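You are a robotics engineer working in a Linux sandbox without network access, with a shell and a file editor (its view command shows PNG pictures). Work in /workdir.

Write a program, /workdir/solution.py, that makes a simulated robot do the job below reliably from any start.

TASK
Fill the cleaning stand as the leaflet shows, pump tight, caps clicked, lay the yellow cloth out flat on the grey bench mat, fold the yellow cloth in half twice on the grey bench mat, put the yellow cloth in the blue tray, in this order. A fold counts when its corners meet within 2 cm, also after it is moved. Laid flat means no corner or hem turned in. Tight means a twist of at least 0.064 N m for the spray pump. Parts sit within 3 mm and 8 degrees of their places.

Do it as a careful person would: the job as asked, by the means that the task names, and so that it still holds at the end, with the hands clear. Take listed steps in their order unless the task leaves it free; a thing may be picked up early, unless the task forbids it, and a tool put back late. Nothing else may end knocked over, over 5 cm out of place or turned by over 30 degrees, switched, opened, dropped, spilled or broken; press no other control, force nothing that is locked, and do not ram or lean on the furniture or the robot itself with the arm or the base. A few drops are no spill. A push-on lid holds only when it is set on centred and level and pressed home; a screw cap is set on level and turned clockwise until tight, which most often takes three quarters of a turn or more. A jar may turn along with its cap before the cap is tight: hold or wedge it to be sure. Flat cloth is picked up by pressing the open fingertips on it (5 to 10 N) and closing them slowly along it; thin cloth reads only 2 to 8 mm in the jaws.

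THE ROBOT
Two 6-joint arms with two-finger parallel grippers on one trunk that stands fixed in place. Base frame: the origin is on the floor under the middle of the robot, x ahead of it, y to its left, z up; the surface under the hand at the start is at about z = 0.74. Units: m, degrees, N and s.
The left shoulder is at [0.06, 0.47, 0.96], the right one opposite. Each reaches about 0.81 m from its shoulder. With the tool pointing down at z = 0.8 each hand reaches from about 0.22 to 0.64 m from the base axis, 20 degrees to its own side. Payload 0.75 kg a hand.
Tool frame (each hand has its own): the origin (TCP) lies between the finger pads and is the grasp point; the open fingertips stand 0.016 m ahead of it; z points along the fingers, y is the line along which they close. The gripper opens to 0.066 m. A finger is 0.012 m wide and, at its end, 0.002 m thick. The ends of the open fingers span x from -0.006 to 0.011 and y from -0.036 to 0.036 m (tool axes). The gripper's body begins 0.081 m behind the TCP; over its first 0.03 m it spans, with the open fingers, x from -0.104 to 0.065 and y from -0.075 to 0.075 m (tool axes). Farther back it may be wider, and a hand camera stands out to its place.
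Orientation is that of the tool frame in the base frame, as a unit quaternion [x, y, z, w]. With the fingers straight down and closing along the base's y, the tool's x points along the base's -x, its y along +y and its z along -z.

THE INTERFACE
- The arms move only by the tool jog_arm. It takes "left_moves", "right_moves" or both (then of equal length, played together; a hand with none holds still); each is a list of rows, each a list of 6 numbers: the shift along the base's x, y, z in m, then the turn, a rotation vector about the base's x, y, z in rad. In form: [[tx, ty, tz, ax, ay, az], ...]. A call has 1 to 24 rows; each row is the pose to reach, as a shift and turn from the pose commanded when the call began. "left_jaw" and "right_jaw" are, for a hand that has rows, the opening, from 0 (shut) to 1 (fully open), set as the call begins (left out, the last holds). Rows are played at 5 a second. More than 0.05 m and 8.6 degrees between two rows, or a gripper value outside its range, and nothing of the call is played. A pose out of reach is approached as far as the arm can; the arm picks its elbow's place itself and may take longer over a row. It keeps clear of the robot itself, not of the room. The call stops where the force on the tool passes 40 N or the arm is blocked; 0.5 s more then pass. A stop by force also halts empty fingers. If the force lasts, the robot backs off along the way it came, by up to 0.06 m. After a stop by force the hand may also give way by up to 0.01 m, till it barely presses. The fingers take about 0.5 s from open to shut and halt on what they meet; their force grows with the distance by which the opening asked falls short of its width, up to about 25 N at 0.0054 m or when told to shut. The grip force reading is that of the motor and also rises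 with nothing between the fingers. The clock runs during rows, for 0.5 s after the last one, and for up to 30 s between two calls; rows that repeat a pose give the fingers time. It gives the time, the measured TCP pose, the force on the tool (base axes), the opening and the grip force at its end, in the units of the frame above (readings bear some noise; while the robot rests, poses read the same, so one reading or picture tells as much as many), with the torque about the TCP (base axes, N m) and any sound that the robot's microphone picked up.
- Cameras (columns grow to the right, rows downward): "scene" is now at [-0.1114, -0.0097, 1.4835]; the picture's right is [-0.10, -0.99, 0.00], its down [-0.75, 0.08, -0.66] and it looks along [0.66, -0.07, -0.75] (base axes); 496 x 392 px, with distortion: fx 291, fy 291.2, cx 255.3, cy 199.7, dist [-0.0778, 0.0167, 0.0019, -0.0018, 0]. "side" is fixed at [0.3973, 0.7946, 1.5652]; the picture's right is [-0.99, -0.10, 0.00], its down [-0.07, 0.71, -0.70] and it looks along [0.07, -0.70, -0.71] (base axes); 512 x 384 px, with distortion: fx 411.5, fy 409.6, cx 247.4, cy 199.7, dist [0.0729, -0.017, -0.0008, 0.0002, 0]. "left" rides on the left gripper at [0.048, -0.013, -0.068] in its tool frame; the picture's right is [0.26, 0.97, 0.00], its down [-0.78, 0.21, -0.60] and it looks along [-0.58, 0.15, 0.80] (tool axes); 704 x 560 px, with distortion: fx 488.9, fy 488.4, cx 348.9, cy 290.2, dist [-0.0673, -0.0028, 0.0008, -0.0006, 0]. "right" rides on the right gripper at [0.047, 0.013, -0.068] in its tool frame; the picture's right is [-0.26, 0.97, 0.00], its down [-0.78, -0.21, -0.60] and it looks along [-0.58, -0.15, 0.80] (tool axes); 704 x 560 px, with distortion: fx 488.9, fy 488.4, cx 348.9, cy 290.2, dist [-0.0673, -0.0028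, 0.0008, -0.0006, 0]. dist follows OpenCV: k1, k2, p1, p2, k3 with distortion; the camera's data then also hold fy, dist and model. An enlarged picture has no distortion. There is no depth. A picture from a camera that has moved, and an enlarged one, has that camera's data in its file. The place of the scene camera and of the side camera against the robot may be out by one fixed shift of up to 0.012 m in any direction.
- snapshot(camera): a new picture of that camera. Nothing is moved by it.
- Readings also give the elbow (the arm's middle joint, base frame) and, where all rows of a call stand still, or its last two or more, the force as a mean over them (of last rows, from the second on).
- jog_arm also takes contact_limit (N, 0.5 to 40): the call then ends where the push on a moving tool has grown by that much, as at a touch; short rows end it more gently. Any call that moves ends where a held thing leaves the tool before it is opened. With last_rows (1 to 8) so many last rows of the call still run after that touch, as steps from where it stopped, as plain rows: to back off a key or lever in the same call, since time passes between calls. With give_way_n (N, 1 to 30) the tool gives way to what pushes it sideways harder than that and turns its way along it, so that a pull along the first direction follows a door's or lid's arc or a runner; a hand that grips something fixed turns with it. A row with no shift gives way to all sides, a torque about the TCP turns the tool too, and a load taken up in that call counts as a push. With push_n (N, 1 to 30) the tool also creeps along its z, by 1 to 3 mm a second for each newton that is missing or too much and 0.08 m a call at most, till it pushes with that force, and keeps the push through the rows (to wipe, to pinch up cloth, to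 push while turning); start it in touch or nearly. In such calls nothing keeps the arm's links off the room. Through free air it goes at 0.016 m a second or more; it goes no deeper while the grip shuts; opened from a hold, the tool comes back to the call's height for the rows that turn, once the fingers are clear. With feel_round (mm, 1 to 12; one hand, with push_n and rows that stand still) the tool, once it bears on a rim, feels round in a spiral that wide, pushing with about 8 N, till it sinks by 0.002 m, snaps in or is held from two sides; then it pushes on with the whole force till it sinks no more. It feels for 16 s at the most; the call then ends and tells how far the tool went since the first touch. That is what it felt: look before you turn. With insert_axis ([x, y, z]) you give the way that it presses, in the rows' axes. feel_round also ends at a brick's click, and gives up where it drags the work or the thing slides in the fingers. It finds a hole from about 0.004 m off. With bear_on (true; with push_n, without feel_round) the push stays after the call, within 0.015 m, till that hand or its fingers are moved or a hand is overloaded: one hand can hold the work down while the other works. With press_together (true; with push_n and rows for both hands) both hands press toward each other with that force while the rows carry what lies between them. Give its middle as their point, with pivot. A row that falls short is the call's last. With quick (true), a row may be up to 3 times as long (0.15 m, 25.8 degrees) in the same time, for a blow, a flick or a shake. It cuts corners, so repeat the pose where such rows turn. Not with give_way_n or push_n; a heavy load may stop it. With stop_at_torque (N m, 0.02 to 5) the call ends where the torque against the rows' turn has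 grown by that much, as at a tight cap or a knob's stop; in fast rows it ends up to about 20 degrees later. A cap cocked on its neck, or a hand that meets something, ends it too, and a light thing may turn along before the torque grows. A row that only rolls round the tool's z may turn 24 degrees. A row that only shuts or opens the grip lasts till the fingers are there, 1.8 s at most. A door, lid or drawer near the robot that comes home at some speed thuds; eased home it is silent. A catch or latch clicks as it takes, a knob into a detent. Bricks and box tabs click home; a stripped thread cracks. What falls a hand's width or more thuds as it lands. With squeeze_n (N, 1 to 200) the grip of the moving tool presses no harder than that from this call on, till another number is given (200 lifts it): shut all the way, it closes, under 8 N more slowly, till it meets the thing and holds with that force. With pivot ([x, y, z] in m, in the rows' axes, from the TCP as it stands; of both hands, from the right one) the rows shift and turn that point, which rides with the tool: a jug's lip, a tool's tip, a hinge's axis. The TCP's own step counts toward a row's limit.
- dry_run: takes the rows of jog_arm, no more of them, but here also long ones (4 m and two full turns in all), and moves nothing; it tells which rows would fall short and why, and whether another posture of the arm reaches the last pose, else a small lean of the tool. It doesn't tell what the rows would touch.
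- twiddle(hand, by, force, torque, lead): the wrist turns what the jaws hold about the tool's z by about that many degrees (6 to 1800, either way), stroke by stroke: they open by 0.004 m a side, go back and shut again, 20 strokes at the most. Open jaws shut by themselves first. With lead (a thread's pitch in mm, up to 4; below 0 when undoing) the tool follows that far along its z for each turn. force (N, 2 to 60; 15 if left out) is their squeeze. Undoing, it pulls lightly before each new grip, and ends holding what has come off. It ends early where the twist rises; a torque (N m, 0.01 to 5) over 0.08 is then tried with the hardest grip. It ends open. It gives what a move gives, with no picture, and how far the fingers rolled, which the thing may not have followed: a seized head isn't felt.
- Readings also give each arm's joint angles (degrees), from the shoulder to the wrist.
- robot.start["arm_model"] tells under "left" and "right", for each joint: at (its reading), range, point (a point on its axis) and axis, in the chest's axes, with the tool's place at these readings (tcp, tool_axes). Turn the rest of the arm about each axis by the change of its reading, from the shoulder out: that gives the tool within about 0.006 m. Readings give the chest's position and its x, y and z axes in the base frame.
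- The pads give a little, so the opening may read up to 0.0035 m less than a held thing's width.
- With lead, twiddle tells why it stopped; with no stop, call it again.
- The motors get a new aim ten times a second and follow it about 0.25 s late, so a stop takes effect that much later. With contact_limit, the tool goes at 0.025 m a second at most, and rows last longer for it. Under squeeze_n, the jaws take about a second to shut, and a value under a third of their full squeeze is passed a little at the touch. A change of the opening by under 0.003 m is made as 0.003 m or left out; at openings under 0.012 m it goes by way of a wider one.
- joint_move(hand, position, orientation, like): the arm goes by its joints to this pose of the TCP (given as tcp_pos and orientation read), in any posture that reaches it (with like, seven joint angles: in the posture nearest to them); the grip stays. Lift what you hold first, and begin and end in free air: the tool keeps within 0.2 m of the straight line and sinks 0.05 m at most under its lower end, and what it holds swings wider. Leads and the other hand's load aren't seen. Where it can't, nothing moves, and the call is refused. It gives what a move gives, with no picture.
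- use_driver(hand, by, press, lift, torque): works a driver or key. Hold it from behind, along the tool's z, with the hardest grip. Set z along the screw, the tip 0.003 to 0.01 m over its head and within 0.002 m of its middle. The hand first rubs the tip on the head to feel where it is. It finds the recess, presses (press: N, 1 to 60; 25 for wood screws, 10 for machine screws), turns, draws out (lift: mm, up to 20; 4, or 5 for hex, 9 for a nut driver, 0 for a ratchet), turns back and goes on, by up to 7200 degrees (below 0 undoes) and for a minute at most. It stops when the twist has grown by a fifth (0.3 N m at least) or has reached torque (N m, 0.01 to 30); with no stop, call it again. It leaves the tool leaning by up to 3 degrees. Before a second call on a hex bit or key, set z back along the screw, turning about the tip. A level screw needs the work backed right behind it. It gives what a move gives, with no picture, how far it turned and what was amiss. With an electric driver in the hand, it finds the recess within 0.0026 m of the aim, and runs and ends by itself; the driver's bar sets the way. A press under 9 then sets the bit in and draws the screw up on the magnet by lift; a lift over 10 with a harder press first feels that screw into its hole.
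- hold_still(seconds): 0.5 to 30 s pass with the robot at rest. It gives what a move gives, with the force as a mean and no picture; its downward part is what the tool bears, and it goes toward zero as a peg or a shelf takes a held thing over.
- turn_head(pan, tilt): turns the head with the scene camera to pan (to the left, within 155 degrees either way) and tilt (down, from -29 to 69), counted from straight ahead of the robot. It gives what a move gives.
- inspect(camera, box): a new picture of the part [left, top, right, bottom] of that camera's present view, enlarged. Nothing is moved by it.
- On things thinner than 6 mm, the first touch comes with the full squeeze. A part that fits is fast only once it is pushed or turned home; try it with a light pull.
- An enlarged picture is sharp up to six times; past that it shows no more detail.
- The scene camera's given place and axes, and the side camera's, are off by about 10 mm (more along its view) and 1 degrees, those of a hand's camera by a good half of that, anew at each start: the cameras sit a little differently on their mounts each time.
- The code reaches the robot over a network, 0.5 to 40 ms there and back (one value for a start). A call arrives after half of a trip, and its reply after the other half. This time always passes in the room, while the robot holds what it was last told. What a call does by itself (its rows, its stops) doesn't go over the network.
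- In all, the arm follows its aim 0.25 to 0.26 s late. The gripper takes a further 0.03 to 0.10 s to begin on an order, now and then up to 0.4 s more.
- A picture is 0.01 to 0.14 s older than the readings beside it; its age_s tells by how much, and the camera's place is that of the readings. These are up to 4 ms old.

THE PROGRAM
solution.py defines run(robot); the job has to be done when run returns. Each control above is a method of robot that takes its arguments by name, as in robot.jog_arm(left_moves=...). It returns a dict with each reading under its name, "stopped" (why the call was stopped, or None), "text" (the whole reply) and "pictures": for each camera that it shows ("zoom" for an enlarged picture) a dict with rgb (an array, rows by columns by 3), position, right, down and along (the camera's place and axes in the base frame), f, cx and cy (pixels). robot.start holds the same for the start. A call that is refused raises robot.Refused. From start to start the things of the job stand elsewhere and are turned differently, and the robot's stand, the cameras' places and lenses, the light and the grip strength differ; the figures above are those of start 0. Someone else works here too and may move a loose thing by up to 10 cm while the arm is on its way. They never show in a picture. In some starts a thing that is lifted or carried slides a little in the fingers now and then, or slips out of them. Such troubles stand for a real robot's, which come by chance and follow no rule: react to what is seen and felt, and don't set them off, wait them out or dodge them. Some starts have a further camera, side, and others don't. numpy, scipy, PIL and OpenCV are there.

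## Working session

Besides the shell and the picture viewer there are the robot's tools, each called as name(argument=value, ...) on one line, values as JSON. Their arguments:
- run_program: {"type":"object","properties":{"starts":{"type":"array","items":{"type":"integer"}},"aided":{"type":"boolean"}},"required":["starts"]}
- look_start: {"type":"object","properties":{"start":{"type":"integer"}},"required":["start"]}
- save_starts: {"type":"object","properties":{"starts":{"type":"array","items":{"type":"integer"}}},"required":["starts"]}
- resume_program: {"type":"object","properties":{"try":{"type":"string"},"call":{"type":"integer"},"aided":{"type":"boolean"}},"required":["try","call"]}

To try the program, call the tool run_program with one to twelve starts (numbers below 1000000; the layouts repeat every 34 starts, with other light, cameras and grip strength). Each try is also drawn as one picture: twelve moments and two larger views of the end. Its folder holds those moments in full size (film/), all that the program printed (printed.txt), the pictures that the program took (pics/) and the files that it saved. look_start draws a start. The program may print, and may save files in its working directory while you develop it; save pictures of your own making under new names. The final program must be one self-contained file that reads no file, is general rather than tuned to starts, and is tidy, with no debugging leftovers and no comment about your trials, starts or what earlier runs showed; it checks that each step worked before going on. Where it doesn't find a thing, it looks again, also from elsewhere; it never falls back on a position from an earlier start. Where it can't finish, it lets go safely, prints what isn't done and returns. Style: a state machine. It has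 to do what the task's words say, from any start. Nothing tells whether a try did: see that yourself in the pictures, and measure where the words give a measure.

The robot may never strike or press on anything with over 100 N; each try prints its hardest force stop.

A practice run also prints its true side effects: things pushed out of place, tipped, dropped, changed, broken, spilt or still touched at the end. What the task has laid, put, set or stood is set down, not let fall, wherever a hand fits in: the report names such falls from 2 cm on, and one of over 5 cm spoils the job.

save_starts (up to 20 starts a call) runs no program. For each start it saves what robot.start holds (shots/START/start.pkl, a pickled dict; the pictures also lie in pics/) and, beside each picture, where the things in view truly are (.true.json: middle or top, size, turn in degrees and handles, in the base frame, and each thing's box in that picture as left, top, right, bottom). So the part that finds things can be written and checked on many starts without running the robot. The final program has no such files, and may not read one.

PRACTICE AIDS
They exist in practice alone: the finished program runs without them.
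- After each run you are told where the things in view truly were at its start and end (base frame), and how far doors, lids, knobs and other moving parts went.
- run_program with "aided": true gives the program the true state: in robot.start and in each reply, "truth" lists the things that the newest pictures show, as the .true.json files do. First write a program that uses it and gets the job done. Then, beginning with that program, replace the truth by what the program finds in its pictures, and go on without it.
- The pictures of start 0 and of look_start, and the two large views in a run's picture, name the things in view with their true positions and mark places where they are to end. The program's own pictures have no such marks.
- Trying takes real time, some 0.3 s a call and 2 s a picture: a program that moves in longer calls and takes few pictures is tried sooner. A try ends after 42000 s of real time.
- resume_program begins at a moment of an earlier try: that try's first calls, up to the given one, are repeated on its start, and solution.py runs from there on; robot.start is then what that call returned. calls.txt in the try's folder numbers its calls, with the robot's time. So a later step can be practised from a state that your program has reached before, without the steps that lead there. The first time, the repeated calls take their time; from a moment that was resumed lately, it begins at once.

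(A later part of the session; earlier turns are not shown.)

```bash
cd /workdir/dev; R=../runs/036_start229/img; python3 mont.py /tmp/m.png 4 380 $R/0403.png $R/0404.png $R/0405.png $R/0416.png $R/0645.png $R/0646.png $R/0647.png $R/0658.png
```

```text
(no output)
```

View /tmp/m.png

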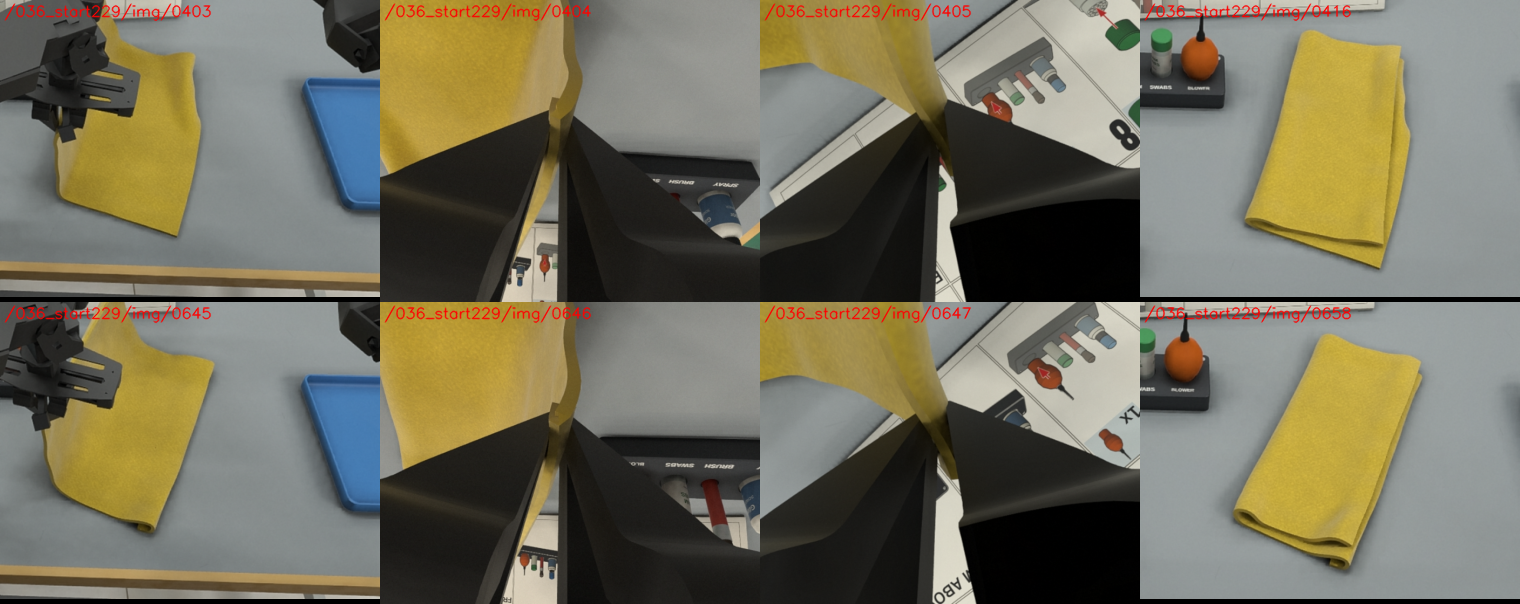

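```bash
cd /workdir/dev; cat > t_hl.py <<'E'
from t_ev import *
for run in sys.argv[1:]:
  for r in folds(run):
    if r['layers']!=1: continue
    R=Run(r['dir']); n0=r['taken']['n']; n1=r['ends'][0]['n']; c0=r['corners']['C']; seen=r['corners']['data']
    H=[int(length((c0-c)[:,:2]).argmin()) for c in seen]; rest=[i for i in range(4) if i not in H]; Ly=[rest[int(length(c0[rest]-c0[i]).argmin())] for i in H]
    ends=r['folded']['ends']; al=unit(ends[1]-ends[0]); left=np.cross(UP,al)
    out=[]
    for n in range(n0+1,n1+1):
        if R.L[n][0]!='jog_arm': continue
        C=np.array(R.T[n]['yellow cloth']['own_corners']); tips=np.array([(R.tool(n,h)*TIP).p for h in HANDS])
        rows=len(R.L[n][1]['args']['left_moves'])
        out.append('%dr tipz %3.0f %3.0f hem-tip left %4.0f %4.0f z %2.0f %2.0f'%(rows,*(tips[:,2]*1e3-740),*((C[Ly]-tips)@left*1e3),*(C[Ly,2]*1e3-740)))
    print(r['dir'][9:].rjust(3),n0,'sk %3.0f y %4.0f'%(bearing(al)/DEG,ends[:,1].mean()*1e3),' | '.join(out[-3:]))
E
python3 t_hl.py 036
```

```text
136 297 sk   1 y -158 24r tipz 308 308 hem-tip left  -38   -3 z 46 41 | 10r tipz 309 305 hem-tip left  -50    1 z 46 37 | 21r tipz 119 116 hem-tip left -198 -195 z  3  6
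136 653 sk  -2 y -146 24r tipz 309 308 hem-tip left    2  -20 z 41 39 | 10r tipz 308 306 hem-tip left  -15    7 z 39 41 | 21r tipz 119 116 hem-tip left -187 -184 z  6  8
147 392 sk  -8 y -226 24r tipz 306 308 hem-tip left  -40  -15 z 55 41 | 8r tipz 310 307 hem-tip left  -17  -21 z 52 44 | 21r tipz 117 121 hem-tip left -186 -186 z  5  9
147 546 sk -13 y -219 24r tipz 310 309 hem-tip left  -10    1 z 58 39 | 8r tipz 312 309 hem-tip left   -1    4 z 55 39 | 21r tipz 117 118 hem-tip left -142 -175 z  3  3
180 382 sk  -1 y -232 24r tipz 306 309 hem-tip left  -31  -14 z 55 45 | 10r tipz 307 305 hem-tip left    3  -24 z 45 46 | 21r tipz 117 119 hem-tip left -183 -185 z  7 10
180 662 sk  -2 y -229 24r tipz 305 307 hem-tip left   -4  -25 z 49 52 | 9r tipz 307 310 hem-tip left   -1  -17 z 47 61 | 21r tipz 116 118 hem-tip left -183 -179 z 12  4
212 418 sk   1 y -183 24r tipz 309 308 hem-tip left  -20  -21 z 51 43 | 9r tipz 307 311 hem-tip left  -19  -21 z 45 43 | 21r tipz 120 118 hem-tip left -193 -188 z  4  3
212 541 sk  -2 y -180 24r tipz 304 307 hem-tip left  -20    8 z 45 44 | 9r tipz 307 311 hem-tip left    2    5 z 44 46 | 21r tipz 120 118 hem-tip left -182 -193 z  5  3
229 395 sk -12 y -250 24r tipz 302 309 hem-tip left   12    9 z 38 48 | 6r tipz 307 308 hem-tip left    6    9 z 43 40 | 21r tipz 117 118 hem-tip left -178 -141 z  3  3
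229 637 sk -24 y -254 24r tipz 308 308 hem-tip left   23    9 z 44 46 | 7r tipz 309 308 hem-tip left   15   24 z 44 43 | 21r tipz 116 119 hem-tip left -146 -164 z  3  5
243 411 sk  -2 y -161 24r tipz 309 309 hem-tip left   -1   16 z 45 43 | 11r tipz 309 309 hem-tip left   -3   -3 z 44 42 | 21r tipz 119 118 hem-tip left -174 -177 z  3  3
243 586 sk  -2 y -174 24r tipz 310 307 hem-tip left   14    5 z 48 36 | 9r tipz 309 307 hem-tip left   -9   -4 z 46 40 | 21r tipz 121 118 hem-tip left -192 -184 z  3  3
250 313 sk  -1 y -101 24r tipz 309 308 hem-tip left   21  -24 z 45 38 | 10r tipz 310 310 hem-tip left   -4  -18 z 44 45 | 21r tipz 120 119 hem-tip left -177 -182 z  4  3
250 531 sk  -1 y -109 24r tipz 309 308 hem-tip left   25  -27 z 45 49 | 10r tipz 310 310 hem-tip left    7   10 z 46 45 | 21r tipz 120 119 hem-tip left -184 -187 z  3  3
 86 440 sk -24 y -264 24r tipz 309 308 hem-tip left  -33   12 z 49 47 | 7r tipz 310 309 hem-tip left  -34   13 z 50 43 | 21r tipz 119 119 hem-tip left -186 -183 z  6  3
 86 629 sk -26 y -259 24r tipz 309 309 hem-tip left    8    9 z 51 42 | 7r tipz 308 310 hem-tip left  -31   11 z 52 40 | 21r tipz 119 118 hem-tip left -178 -187 z  5  3
```

```bash
cd /workdir/dev; python3 t_sg2.py 036; for s in 136 147 180 212 243 250 86; do python3 tn.py 036_$s 0 2000 'FOLD 2|ends|lying' | awk '/FOLD 2/{p=1;printf "\n'$s' "} /ends 4|ends 5|ends 6|ends 7|ends 8/{p=0} p&&!/FOLD/{ $1="";$2=""; printf "%s |", $0}' | sed 's/\([0-9]\.[0-9][0-9][0-9]\)[0-9]*/\1/g'; done
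```

```text
036 136   3( 7)  -1( 2) mv -4  0 |   -(  )  -2(32) mv  1 -0 |   -(  )   -(  ) mv  0  0 |   2( 8)   -(  ) mv  0  0
036 147   7( 4)   0( 0) mv  0  1 |   -(  )   0(33) mv  3  1 |   -(  )   -(  ) mv  3  1 |   -(  )   -(  ) mv  0  0
036 147  -0(29)   -(  ) mv -8  2 |   -(  )   -(  ) mv  1  2 |   4(52)   -(  ) mv  1  2 |   -(  )   -(  ) mv  0  0
036 180   4( 4)   1( 0) mv -8  1 |   -(  )  -0(71) mv  1 -0 |   -(  )  -1(21) mv  1 -0 |   -(  )   -(  ) mv  0  0
036 180   5( 8)  -0( 0) mv -4 -1 |   -(  )   2(68) mv  1 -0 |   -(  )   1(18) mv  1 -0 |   4(10)  -0( 0) mv  0  0
036 212   2(34)   -(  ) mv -6 -1 |   -(  ) -25(28) mv  0  0 |   2(28)   -(  ) mv  0  0 |   1(29)   3(111) mv  0  0
036 212   2(31)   -(  ) mv -4  0 |   -(  )   -(  ) mv  1 -0 |   2(29)   -(  ) mv  1 -0 |   1(32)  -0(110) mv  0  0
036 243   4( 9)  -4( 1) mv -1  0 |   -(  )  -3(34) mv  1 -0 |   -(  )   -(  ) mv  1 -0 |   -(  )   -(  ) mv  0  0
036 243   7( 4)  -7( 0) mv -1 -1 |   -(  )  -0(33) mv  1 -0 |   5(12)   -(  ) mv  1 -0 |   5(12)   -(  ) mv  0  0
036 250   5( 9)  -3( 0) mv -3  0 |   -(  )  -4(28) mv  2 -0 |   -(  )   -(  ) mv  1 -0 |   -(  )   -(  ) mv  1 -0
036 250   3( 6)  -2( 1) mv -0 -1 |   -(  )  -2(34) mv  1 -1 |   2( 5)  -3( 1) mv  1 -1 |   2( 5)   -(  ) mv  0  0
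036  86  -3( 5)   -(  ) mv -7  0 |   -(  )  -2(36) mv  0  1 |   1(22)   -(  ) mv  0  1 |   3(32)  -5(100) mv  0  0

136 
136 
147   ends 3 [[-6.25 -3.77]] |  ends 1 [[0.15 0.79]] |  ends 0 [[0. 0.]] |  ends 0 [[0. 0.]] |  lying 0.140 -0.158 |
147 
147 
147   ends 2 [[-8.33 1.9 ]] |  ends 1 [[ 2.42 10.63]] |  ends 1 [[-4.08 0.93]] |  ends 1 [[ 2.94 -0.67]] |  lying 0.130 -13.175 |
180   ends 1 [[-41.24 10.05]] |  ends 1 [[0.1 1.27]] |  ends 1 [[0.08 1.08]] |  ends 0 [[0. 0.]] |  lying 0.127 -17.346 |
180   ends 3 [[-44.67 0.16]] |  ends 1 [[-0.1 -1.12]] |  ends 1 [[0.11 1.19]] |  ends 0 [[0. 0.]] |  lying 0.128 -16.659 |
212   ends 3 [[-6.35 -9.64]] |  ends 0 [[0. 0.]] |  ends 1 [[-7.28 0.18]] |  ends 1 [[-0.03 0. ]] |  lying 0.138 -2.904 |
212   ends 3 [[ 0.45 -4.75]] |  ends 0 [[0. 0.]] |  ends 1 [[-6.41 0.36]] |  ends 1 [[ 0.29 -0.02]] |  lying 0.141 0.147 |
243 
243 
250   ends 3 [[-8.23 -1.88]] |  ends 1 [[0.03 0.82]] |  ends 0 [[0. 0.]] |  ends 0 [[0. 0.]] |  lying 0.141 0.170 |
250   ends 3 [[-1.77 -9.39]] |  ends 1 [[-0.01 -0.19]] |  ends 2 [[-2. 0.75]] |  ends 1 [[ 0.74 -0.04]] |  lying 0.137 -4.410 |
86 
86   ends 3 [[-6.25 -5.48]] |  ends 1 [[2.8 8.1]] |  ends 1 [[-3.76 1.3 ]] |  ends 1 [[ 1.89 -0.65]] |  lying 0.142 1.909 |
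86   ends 0 [[0. 0.]] |
```

```bash
cd /workdir/dev; cat > t_sg3.py <<'E'
"""pictures of fold 2's sightings with the true corner"""
from t_ev import *
ims=[];lab=[]
want=sys.argv[2:]
for r in folds(sys.argv[1]):
    if r['layers']!=2 or '%s:%d'%(r['dir'][9:],r['judge']['n']) not in want: continue
    R=Run(r['dir'])
    for n in [r['ends'][0]['n']-1]+[e['n'] for e in r['ends'][:4]]:
        v=masked(R,n); im=bgr(v); C=np.array(R.T[n]['yellow cloth']['own_corners'])
        try:
            o=Outline(v,2)
            for p in v.project(o.points[o.shown]): cv2.circle(im,tuple(np.rint(p).astype(int)),2,(255,0,0),-1)
        except Trouble: pass
        for p in v.project(C): cv2.circle(im,tuple(np.rint(p).astype(int)),6,(0,0,255),2)
        cv2.circle(im,tuple(np.rint(v.project(r['folded']['ends'][1])).astype(int)),6,(0,255,0),2)
        ims.append(im); lab.append('%s %d'%(r['dir'][9:],n))
cv2.imwrite('/tmp/m.png',mont(ims,5,320,lab))
E
python3 t_sg3.py 036 180:439 180:719 147:663 136:355
```

```text
(no output)
```

View /tmp/m.png

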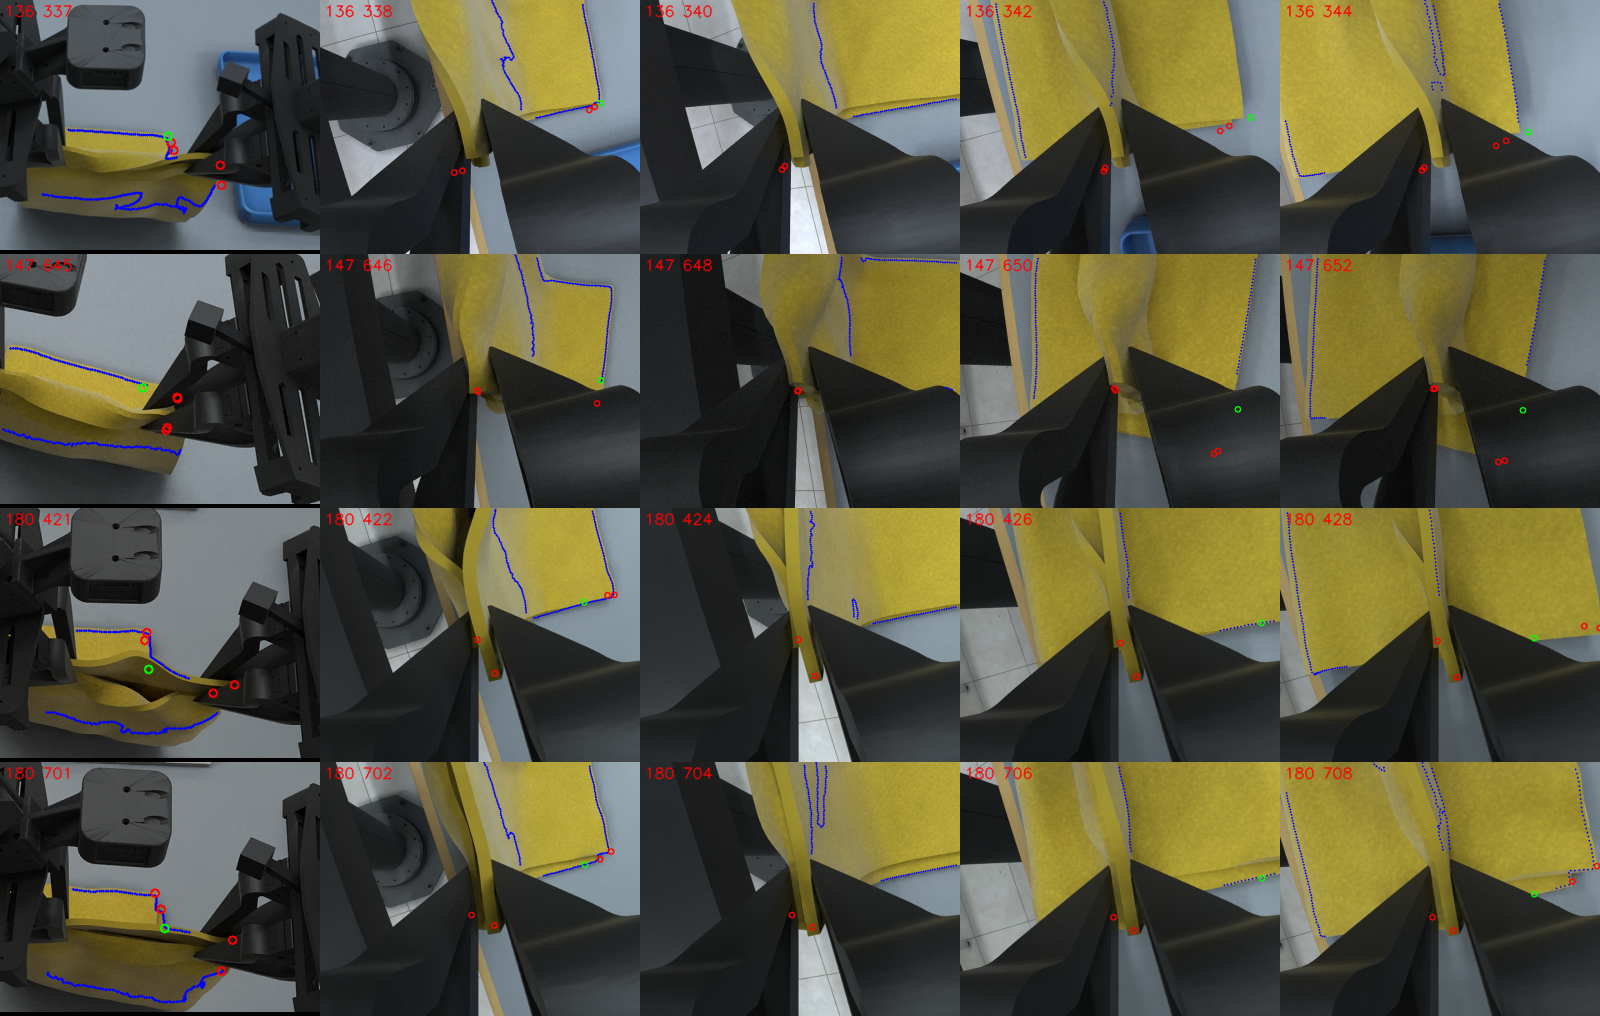

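```bash
cd /workdir/dev; cat > t_sg4.py <<'E'
"""fold 2: how far the lying corner moves from before the pinch to the first sighting and to the landing"""
from t_ev import *
for r in folds(sys.argv[1]):
    if r['layers']!=2: continue
    R=Run(r['dir']); c0=r['corners']['C']; seen=r['corners']['data']
    o=np.argsort(length((c0-seen[1])[:,:2])); O,I=sorted(o[:2],key=lambda i:c0[i,2]); B,T=sorted(o[2:],key=lambda i:c0[i,2])
    n=max(e['n'] for e in events(R.dir) if e['tag']=='judge' and e['n']<r['corners']['n']); quad=Outline(masked(R,n),2).quad()
    ahead=unit(quad[2:].mean(0)-quad[:2].mean(0)); F=np.array([ahead,np.cross(ahead,UP)]); f=lambda v:F@v*1e3
    ends=r['folded']['ends']; al=unit(ends[1]-ends[0]); way=np.cross(UP,al)
    tip0=r['taken']['tips']['right'][0]; tip1=r['ends'][0]['tips']['right'][0]
    out=lambda C:np.maximum(f(C[B]),f(C[T]))
    print(r['dir'][9:].rjust(3),n,'skew way-ahead %5.1f'%(wrap(bearing(way)-bearing(ahead))/DEG),'side-ahead %5.1f'%(wrap(bearing(c0[B]-c0[O])-bearing(ahead))/DEG),'quad2-true',f(quad[2])-out(c0),'tip moved',f(tip1-tip0),'corner moved',out(r['ends'][0]['C'])-out(c0),out(r['folded']['C'])-out(c0),'z %.0f'%(tip1[2]*1e3-740),sides_of(quad)*1e3)
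E
python3 t_sg4.py 036
cat > t_sheen.py <<'E'
from dv import *
R=Run('036_start180')
for n in (424,):
    v=masked(R,n); t=tones(v)
    for x in range(300,704,20): print(x,v.rgb[150,x],t[150,x].round(2),end=' | ')
R=Run('036_start136')
for n in (340,):
    v=masked(R,n); t=tones(v); print()
    for x in range(280,520,20): print(x,v.rgb[120,x],t[120,x].round(2),end=' | ')
E
python3 t_sheen.py
```

```text
136 318 skew way-ahead  -1.4 side-ahead  -0.3 quad2-true [ 8. -7.] tip moved [-13.   1.] corner moved [-131.    6.] [-134.    6.] z 171 [146. 302. 142. 291.]
147 413 skew way-ahead  -0.2 side-ahead  -0.5 quad2-true [ 7. -0.] tip moved [-44.  -4.] corner moved [-163.    5.] [-161.    6.] z 171 [134. 300. 138. 301.]
147 627 skew way-ahead  -0.1 side-ahead  -0.0 quad2-true [ 3. -0.] tip moved [-13.  -1.] corner moved [-131.   19.] [-139.   20.] z 171 [143. 294. 143. 293.]
180 403 skew way-ahead  -2.7 side-ahead  -0.7 quad2-true [2. 1.] tip moved [-38.  -6.] corner moved [-144.  -10.] [-152.  -10.] z 169 [133. 304. 142. 298.]
180 683 skew way-ahead  -1.9 side-ahead  -0.6 quad2-true [ 3. -4.] tip moved [-53.  -1.] corner moved [-171.   -3.] [-176.   -4.] z 169 [141. 305. 133. 298.]
212 439 skew way-ahead  -2.1 side-ahead  -1.1 quad2-true [ 5. -8.] tip moved [-13.   1.] corner moved [-129.    4.] [-134.    3.] z 173 [138. 300. 137. 295.]
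212 562 skew way-ahead  -1.6 side-ahead  -1.5 quad2-true [ 4. -9.] tip moved [-8.  1.] corner moved [-121.   -1.] [-124.   -0.] z 172 [139. 298. 138. 292.]
243 432 skew way-ahead  -2.1 side-ahead  -0.7 quad2-true [-2. -5.] tip moved [-39.  -0.] corner moved [-159.    9.] [-159.    9.] z 173 [143. 301. 137. 296.]
243 607 skew way-ahead  -0.9 side-ahead  -0.7 quad2-true [-2. -9.] tip moved [-52.  -1.] corner moved [-168.    1.] [-169.    0.] z 171 [144. 300. 131. 301.]
250 334 skew way-ahead  -1.3 side-ahead  -1.3 quad2-true [ 0. -9.] tip moved [-41.  -6.] corner moved [-159.   -4.] [-161.   -4.] z 172 [138. 296. 137. 295.]
250 552 skew way-ahead  -0.6 side-ahead  -0.5 quad2-true [-4. -5.] tip moved [-40.  -4.] corner moved [-153.    6.] [-153.    5.] z 170 [144. 294. 142. 293.]
 86 492 skew way-ahead   1.1 side-ahead   0.4 quad2-true [-8.  2.] tip moved [-39.  -3.] corner moved [-158.   -1.] [-165.   -0.] z 171 [143. 288. 140. 293.]
300 [135 129  90] [ 0.15 -0.4   0.04] | 320 [131 116  37] [ 0.22 -1.1   0.  ] | 340 [155 143  46] [ 0.19 -1.09  0.17] | 360 [128 124  91] [ 0.14 -0.34 -0.01] | 380 [142 135  91] [ 0.15 -0.43  0.09] | 400 [150 141  91] [ 0.16 -0.47  0.13] | 420 [157 147  93] [ 0.17 -0.49  0.17] | 440 [153 142  88] [ 0.18 -0.51  0.16] | 460 [156 145  88] [ 0.18 -0.53  0.18] | 480 [152 139  77] [ 0.19 -0.62  0.15] | 500 [157 143  65] [ 0.19 -0.79  0.19] | 520 [166 151  60] [ 0.19 -0.92  0.24] | 540 [168 152  53] [ 0.2  -1.04  0.25] | 560 [171 155  51] [ 0.2  -1.08  0.26] | 580 [187 171  59] [ 0.2  -1.06  0.34] | 600 [179 162  56] [ 0.2  -1.06  0.31] | 620 [187 172  59] [ 0.19 -1.07  0.34] | 640 [189 173  59] [ 0.19 -1.06  0.36] | 660 [187 171  59] [ 0.2  -1.05  0.35] | 680 [186 171  59] [ 0.19 -1.05  0.35] | 700 [185 169  59] [ 0.19 -1.04  0.34] | 
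280 [155 142  65] [ 0.18 -0.81  0.16] | 300 [158 145  64] [ 0.19 -0.85  0.18] | 320 [154 140  73] [ 0.19 -0.71  0.15] | 340 [149 142  96] [ 0.15 -0.47  0.1 ] | 360 [148 142 105] [ 0.14 -0.38  0.1 ] | 380 [147 140 109] [ 0.14 -0.33  0.11] | 400 [155 145 102] [ 0.16 -0.42  0.15] | 420 [154 139  81] [ 0.19 -0.61  0.16] | 440 [166 152  58] [ 0.19 -0.99  0.21] | 460 [166 151  52] [ 0.2  -1.07  0.22] | 480 [172 155  54] [ 0.2  -1.07  0.25] | 500 [174 155  52] [ 0.2  -1.09  0.27] | 
```

```bash
cd /workdir/dev; cat > t_p2.py <<'E'
"""fold-2 pinches"""
from t_ev import *
import re
for run in sys.argv[1:]:
  for d in sorted(glob.glob(f'/workdir/runs/{run}_start*')):
    E=events(d); R=None
    for k,e in enumerate(E):
        if e['tag']!='corners' or e['folds']!=2 or k+1>=len(E) or E[k+1]['tag']!='taken': continue
        R=R or Run(d.split('/')[-1]); t=E[k+1]; c0=e['C']; seen=e['data']
        o=np.argsort(length((c0-seen[1])[:,:2])); O,I=sorted(o[:2],key=lambda i:c0[i,2])
        al=unit(seen[1]-seen[0]); way=np.cross(UP,al); F=np.array([way,al,UP])*1e3
        # the call before the closing
        ns=[n for n in range(e['n']+1,t['n']+1) if R.L[n][0]=='jog_arm']; n0=max(n for n in ns if R.w[n]['right']>0.045)
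        tool=R.tool(n0,'right'); w=R.w[n0]['right']; s=np.sign(tool.R[:,1]@way)
        inner,outer=(tool.world(FINGERTIP+LEFT*s*g*w/2) for g in(1,-1))
        bias=seen[1]-c0[O]; bias[2]=0
        f=R.L[n0][1]['right_contact_force']
        print(d.split('/')[-1][:3],d.split('start')[1].rjust(3),e['n'],'w',np.array(list(t['w'].values()))*1e3,'I-O0',F@(c0[I]-c0[O]),'seen-O',F[:2]@bias,'outer',F@(outer-at_height(seen[1],TABLE)),'inner',F@(inner-at_height(seen[1],TABLE)),'tilt %2.0f'%(angle_between(tool.R[:,2],-UP)/DEG),'Fz %2.0f'%f[2],'after O',F@(t['C'][O]-t['tips']['right'][0]),'I',F@(t['C'][I]-t['tips']['right'][0]),E[k+2]['tag'] if k+2<len(E) else '')
E
python3 t_p2.py 036 028
```

```text
036 136 326 w [8. 7.] I-O0 [11. -6.  7.] seen-O [ 7. -4.] outer [ -4. -24.   4.] inner [ 48. -24.  15.] tilt 32 Fz 12 after O [-12.  25.  -2.] I [-13.  19.  25.] ends
036 136 682 w [6. 4.] I-O0 [15.  3.  9.] seen-O [ 7. -2.] outer [ -4. -23.   4.] inner [ 48. -22.  15.] tilt 32 Fz 14 after O [-9. 20.  3.] I [-14.  19.  26.] 
036 147 421 w [6. 6.] I-O0 [11.  6.  7.] seen-O [3. 5.] outer [ -4. -25.   3.] inner [ 47. -25.  13.] tilt 32 Fz 10 after O [-6. 19.  1.] I [-5. 23. 27.] ends
036 147 574 w [7. 4.] I-O0 [10. -5. 15.] seen-O [ 1. -0.] outer [ -3. -19.   3.] inner [ 48. -32.  13.] tilt 32 Fz  7 after O [-1. 18.  6.] I [-3. 10. 15.] judge
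036 147 605 w [10.  5.] I-O0 [ 2. -0.  6.] seen-O [4. 0.] outer [ -5. -23.   1.] inner [ 47. -23.  11.] tilt 19 Fz 13 after O [-8. 21. 14.] I [-8. 20. 31.] judge
036 147 635 w [8. 7.] I-O0 [-1. -3.  6.] seen-O [ 2. -0.] outer [ -3. -16.   2.] inner [ 47. -29.  13.] tilt 32 Fz 10 after O [-3. 15.  3.] I [-3. 15.  6.] ends
036 180 411 w [6. 6.] I-O0 [13.  6.  9.] seen-O [-1.  8.] outer [ -5. -24.   4.] inner [ 47. -24.  14.] tilt 32 Fz  5 after O [-5.  8. 14.] I [-2. 19. 22.] ends
036 180 691 w [8. 6.] I-O0 [14.  3.  4.] seen-O [-3.  4.] outer [ -5. -24.   3.] inner [ 46. -24.  13.] tilt 32 Fz 10 after O [-9. 18. -5.] I [-3. 19. 22.] ends
036 212 447 w [9. 7.] I-O0 [11. -4.  9.] seen-O [ 4. -3.] outer [ -4. -18.   3.] inner [ 46. -30.  13.] tilt 32 Fz  4 after O [-4. 19.  2.] I [-4. 17.  7.] ends
036 212 570 w [6. 7.] I-O0 [12. -4.  5.] seen-O [ 3. -2.] outer [ -3. -17.   3.] inner [ 47. -30.  13.] tilt 32 Fz  6 after O [-3. 19.  0.] I [-4. 20. 27.] ends
036 243 440 w [7. 6.] I-O0 [11. -3. 12.] seen-O [-3.  1.] outer [ -4. -24.   4.] inner [ 47. -23.  14.] tilt 32 Fz  7 after O [-1. 18.  1.] I [-1. 13. 27.] ends
036 243 615 w [10.  6.] I-O0 [11. -2.  7.] seen-O [-6.  1.] outer [ -4. -23.   4.] inner [ 47. -22.  14.] tilt 32 Fz 10 after O [-1. 17. -2.] I [-0. 18. 24.] ends
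036 250 342 w [7. 7.] I-O0 [10.  3.  8.] seen-O [-0.  2.] outer [ -4. -24.   3.] inner [ 48. -23.  13.] tilt 23 Fz  8 after O [-5. 19. -1.] I [-7. 21. 24.] ends
036 250 560 w [10.  7.] I-O0 [8. 2. 8.] seen-O [-1.  1.] outer [ -2. -25.   3.] inner [ 50. -23.  13.] tilt 23 Fz  9 after O [-5. 19.  1.] I [-7. 18. 28.] ends
036  86 469 w [8. 4.] I-O0 [  1. -13.   6.] seen-O [-6.  2.] outer [ -2. -20.   4.] inner [ 48. -34.  14.] tilt 32 Fz  6 after O [3. 9. 9.] I [-2.  3. 24.] judge
036  86 500 w [6. 6.] I-O0 [-5. -9.  9.] seen-O [-9.  4.] outer [ -4. -20.   3.] inner [ 46. -36.  14.] tilt 32 Fz 10 after O [ 4. 16. 14.] I [-3.  6. 30.] ends
036  86 658 w [7. 7.] I-O0 [ 7. -9.  6.] seen-O [-3. -2.] outer [ -4. -30.  -0.] inner [ 45. -17.  10.] tilt 12 Fz 10 after O [-14.  21.   3.] I [-8. 12. 28.] ends
028 144 349 w [10.  8.] I-O0 [11.  1.  8.] seen-O [ 3. -1.] outer [ -2. -18.   5.] inner [ 53. -31.  18.] tilt 33 Fz  9 after O [-3. 17. -5.] I [-4. 23.  5.] ends
028 146 418 w [6. 4.] I-O0 [20. 11.  8.] seen-O [-3. 11.] outer [ -4. -25.   3.] inner [ 54. -25.  17.] tilt 33 Fz  2 after O [-3. 10. 11.] I [ 1. 22. 10.] judge
028 146 444 w [8. 4.] I-O0 [19. 11.  9.] seen-O [-1. 10.] outer [ -3. -24.   3.] inner [ 55. -21.  16.] tilt 32 Fz  7 after O [-2. 11.  8.] I [-1. 20. 11.] judge
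028 146 470 w [7. 6.] I-O0 [15. 10.  6.] seen-O [-1. 10.] outer [ -4. -24.   3.] inner [ 54. -21.  16.] tilt 28 Fz 12 after O [-4. 12.  8.] I [-6. 11. 26.] ends
028 173 388 w [8. 9.] I-O0 [17. 12.  0.] seen-O [-4. 12.] outer [ -3. -23.   4.] inner [ 54. -23.  17.] tilt 32 Fz 10 after O [-3.  8. 11.] I [ 1. 13. 15.] ends
028  45 419 w [4. 6.] I-O0 [13.  2. 10.] seen-O [3. 2.] outer [ -5. -23.   3.] inner [ 52. -22.  15.] tilt 32 Fz  6 after O [-6. 17.  7.] I [-5. 20. 18.] ends
028  69 432 w [11.  6.] I-O0 [12.  4.  6.] seen-O [6. 3.] outer [ -4. -23.   4.] inner [ 54. -22.  17.] tilt 23 Fz 18 after O [-9. 19. -4.] I [-12.  21.  23.] ends
028  84 420 w [8. 5.] I-O0 [19. 15.  7.] seen-O [ 3. 14.] outer [ -4. -24.   2.] inner [ 53. -23.  15.] tilt 32 Fz  5 after O [-6.  6.  9.] I [-5. 20. 15.] judge
028  84 446 w [9. 5.] I-O0 [ 8. 15.  7.] seen-O [ 4. 16.] outer [ -5. -23.   2.] inner [ 52. -24.  15.] tilt 32 Fz  9 after O [-6.  5. 11.] I [-8. 20. 23.] judge
028  84 472 w [9. 6.] I-O0 [ 6. 17.  6.] seen-O [ 3. 17.] outer [ -6. -24.   2.] inner [ 52. -24.  14.] tilt 32 Fz  4 after O [-6.  6. 10.] I [-8. 23. 21.] ends
028  84 720 w [6. 4.] I-O0 [20.  5. 11.] seen-O [3. 6.] outer [ -4. -23.   2.] inner [ 53. -23.  15.] tilt 32 Fz 10 after O [-5. 12.  7.] I [-4. 19. 15.] 
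028  98 377 w [6. 9.] I-O0 [13.  0. 12.] seen-O [1. 1.] outer [ -3. -24.   4.] inner [ 54. -23.  16.] tilt 32 Fz  8 after O [-6. 16.  4.] I [-10.  16.  19.] ends
028  98 671 w [6. 9.] I-O0 [13.  3.  2.] seen-O [1. 4.] outer [ -4. -24.   3.] inner [ 53. -24.  16.] tilt 32 Fz 10 after O [-4. 12.  6.] I [-9. 21. 11.] ends
```

```bash
cd /workdir/dev; cat > t_txt.py <<'E'
from dv import *
import sys
np.set_printoptions(precision=1,suppress=True,linewidth=200)
for a in sys.argv[1:]:
    r,n=a.split(':'); R=Run(r.replace('_','_start')); n=int(n); e=R.L[n][1]
    print('==',a,R.L[n][0],e.get('stopped'),'|',[l for l in e.get('text','').split('\n') if any(w in l for w in('reach','short','stop','itself'))])
    for h in HANDS:
        m=e['args'].get(h+'_moves'); 
        if m: print(h,len(m),'last',np.array(m[-1])*[1e3,1e3,1e3,57,57,57],'from',R.tool(n-1,h).p*1e3,R.q[n-1][h]/DEG,'to',R.tool(n,h).p*1e3,R.q[n][h]/DEG,e[h+'_contact_force'])
E
python3 t_txt.py 036_86:671 036_86:672; python3 tn.py 036_147 323 352 'ACTION|Trouble|lay|STATE|swept'; python3 tn.py 036_243 470 490 'Trouble|swept|press|pinched'; grep -n "def within_reach" -A22 ../parts/*.py | cut -d- -f3- | cut -c1-170
```

```text
== 036_86:671 jog_arm None | ['right hand out of reach, approached as far as the arm can: row 3 (row 3: joint 6 at its end (1 is at the shoulder); short by 0.02 m and 6.0 degrees)']
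left 4 last [ 19.5 -18.6 -45.6  10.2  18.8  -0.6] from [299.5 -58.5 924. ] [-52.5  43.6  69.8 -52.9  50.3  98. ] to [311.1 -70.8 902.5] [-50.6  55.1  52.9 -50.1  65.7  83.9] [-13.2, 11.9, 1.0]
right 4 last [ 21.  -32.  -53.7  14.6  21.6   2.7] from [ 252.  -147.3  927. ] [  67.2   18.3   96.9  -16.5   61.  -156.7] to [ 262.3 -158.1  909. ] [  56.9   16.6  102.6    1.    52.  -174.9] [6.0, 11.9, -1.3]
== 036_86:672 jog_arm None | ['right hand out of reach, approached as far as the arm can: row 1 (row 1: joint 6 at its end (1 is at the shoulder); short by 0.012 m and 1.0 degrees)']
left 6 last [   2.8   -2.6 -130.3    0.4    0.3    0.5] from [311.1 -70.8 902.5] [-50.6  55.1  52.9 -50.1  65.7  83.9] to [311.3 -73.3 872.5] [-50.7  58.2  53.2 -51.6  63.8  85.9] [0.8, -6.7, 6.2]
right 6 last [  -2.5   -5.5 -134.5    2.6    8.2    1.1] from [ 262.3 -158.1  909. ] [  56.9   16.6  102.6    1.    52.  -174.9] to [ 260.8 -157.3  897.8] [  56.7   17.3  104.3    2.4   49.  -175.3] [1.3, 5.7, 3.1]
[323 422s] STATE spread dust blower
[324 422s] ACTION 0.24462000569263098 [(([ 0.3 , -0.15]), (1.0)), (([ 0.55, -0.01]), (1.0))] stuck False
[329 431s] swept [('left', ([-1.21, -1.72, 2.41]), 0.043), ('right', ([-1.12, -1.5 , -3.12]), 0.0427)]
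[330 432s] swept [('left', ([-1.61, -1.54, 2.37]), 0.043), ('right', ([0.53, 0.17, 2.04]), 0.0427)]
[336 444s] swept [('left', ([ 0.71, 3.11, -7.28]), 0.0038), ('right', ([-0.31, -1.63, -4.46]), 0.0032)]
[339 446s] Trouble in spread: the move was stopped: a pose was out of reach.
[339 446s] STATE recover dust blower
[341 454s] Trouble in recover: the move was stopped: stopped in row 8 (right hand): the held thing left the tool; the commanded pose is now the measured one.
[341 454s] STATE recover dust blower
[349 471s] STATE judge_cloth dust blower
[351 471s] STATE spread dust blower
[351 471s] ACTION 0.8867253783167034 [(([ 0.26, -0.02]), (0.6896177757920379)), (([ 0.3 , -0.31]), (0.9066026541596971))] stuck False
[474 598s] swept [('right', ([-0.1 , -0.79, -1. ]), 0.042)]
[475 599s] swept [('right', ([ 0.44, -0.15, -0.01]), 0.042)]
[476 600s] press [('right', ([-0.65, -1.39, -2.13]), ([4.6, 3.1, 5. ]))]
[477 600s] press [('right', ([-1.31, -1.81, -3.83]), ([-0.5, -1.1, 6. ]))]
[478 601s] press [('right', ([-2.1 , -2.44, -5.66]), ([-2.3, -3.9, 6.9]))]
[479 602s] press [('right', ([-2.34, -2.63, -6.57]), ([-1.3, -2. , 8.3]))]
[482 608s] pinched [('right', ([-3.16, -3.47, -6.75]), 0.0)]
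[483 609s] Trouble in unfold: the move was stopped: stopped in row 3 (right hand): the held thing left the tool; the commanded pose is now the measured one.
../parts/p20_body.py:71:def within_reach(hand, pose, bend=16 * DEG):
    """Whether the joints can take the tool there, with some room to their limits."""
    q = inverse(hand, pose)
    return (q[1] < 79 * DEG and bend < q[2] < 136 * DEG and abs(q[3]) < 150 * DEG
            and 10 * DEG < q[4] < 120 * DEG and abs(q[5]) < 166 * DEG)


def fingertip_drop(R, width):
    """How far the fingertips reach below the TCP."""
    return -(np.concatenate(finger_pieces(width)[:2]) @ R[2]).min()
```

```bash
cd /workdir/dev; python3 t_txt.py 036_147:339; python3 tn.py 036_136 514 643 'TRUE judge|SHAPE|ACTION| lay '; R=../runs/036_start136/img; python3 mont.py /tmp/m.png 4 380 $R/0516.png $R/0548.png $R/0578.png $R/0611.png
```

```text
== 036_147:339 jog_arm None | ['left hand out of reach, approached as far as the arm can: row 2 (row 2: joint 6 at its end (1 is at the shoulder); short by 0.009 m and 4.0 degrees)']
left 24 last [ 77.4  77.7 243.1  19.  -56.5 -84. ] from [ 322.3 -143.2  799.8] [ -66.2   72.7   31.1   -2.    53.3 -166.3] to [ 323.7 -143.5  825.5] [ -68.6   68.2   36.1    9.2   49.9 -175.1] [11.5, -25.8, -3.9]
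right 24 last [ -74.6 -239.6  229.2   -4.3   34.8  -99.3] from [539.9 -38.9 804.9] [ 38.2  72.8  30.   15.8  61.4 -63. ] to [539.7 -37.9 841.2] [ 40.4  68.5  30.7   7.7  62.5 -57.3] [21.6, 17.3, -3.2]
[516 692s] TRUE judge open 0.79 top 0.769 [ 499 171 748 370 67 743 327 -192 747 585 -109 749] d01 12 23 30 02 13 [166 263 271 293 402 278]
[516 692s] SHAPE [311.65 271.92 291.45 182.86] [347.71 400.69] fill 0.992 area 0.740 [(0.8), (0.7), (1.0), (1.0)]
[516 692s] ACTION 0.452425336591749 [(([0.51, 0.17]), (0.7978061070246601)), (([ 0.6, -0.1]), (1.0))] stuck False
[537 721s] lay 1.0 True [(-0.03999999999999998), (0.27)]
[548 741s] TRUE judge open 1.0 top 0.759 [ 621 99 746 330 104 759 313 -190 743 606 -190 743] d01 12 23 30 02 13 [291 295 293 289 422 404]
[548 741s] SHAPE [295.23 289.46 288.44 285.04] [398.03 420.6 ] fill 1.042 area 0.969 [(0.8), (0.2), (1.0), (0.4)]
[548 741s] ACTION 0.17616813089900016 [(([0.34, 0.11]), (0.22323652477863923)), (([ 0.32, -0.19]), (1.0))] stuck False
[567 763s] lay -1.0 True [(0.31499999999999995), (0.03499999999999992)]
[578 783s] TRUE judge open 1.0 top 0.751 [ 611 122 745 317 106 751 324 -185 743 618 -174 743] d01 12 23 30 02 13 [294 291 294 296 420 411]
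[578 783s] SHAPE [291.61 289.85 294.31 289.59] [405.42 418.52] fill 1.033 area 0.974 [(0.6), (0.9), (1.0), (0.4)]
[578 783s] ACTION 0.4988759612846753 [(([0.62, 0.13]), (0.643895511890778)), (([ 0.62, -0.17]), (0.41815310435911124))] stuck False
[600 817s] lay 1.0 True [(-0.03999999999999998), (0.27)]
[611 837s] TRUE judge open 1.0 top 0.75 [ 605 107 743 309 107 749 312 -191 743 607 -181 746] d01 12 23 30 02 13 [296 298 295 288 418 414]
[611 837s] SHAPE [298.24 294. 287.5 290.23] [412.18 415.03] fill 1.024 area 0.973 [(0.2), (1.0), (1.0), (1.0)]
[611 837s] ACTION 1.7581764301484475 [(([0.32, 0.11]), (0.9888325483545249)), (([ 0.32, -0.19]), (1.0))] stuck False
[631 864s] lay -1.0 True [(0.31499999999999995), (0.03499999999999992)]
[642 884s] TRUE judge open 1.0 top 0.751 [ 620 109 743 322 104 751 323 -187 743 618 -187 745] d01 12 23 30 02 13 [298 291 295 296 419 415]
[642 884s] SHAPE [291.39 293.7 293.68 292.02] [411.31 416.54] fill 1.027 area 0.977 [(0.7), (0.8), (1.0), (0.8)]
```

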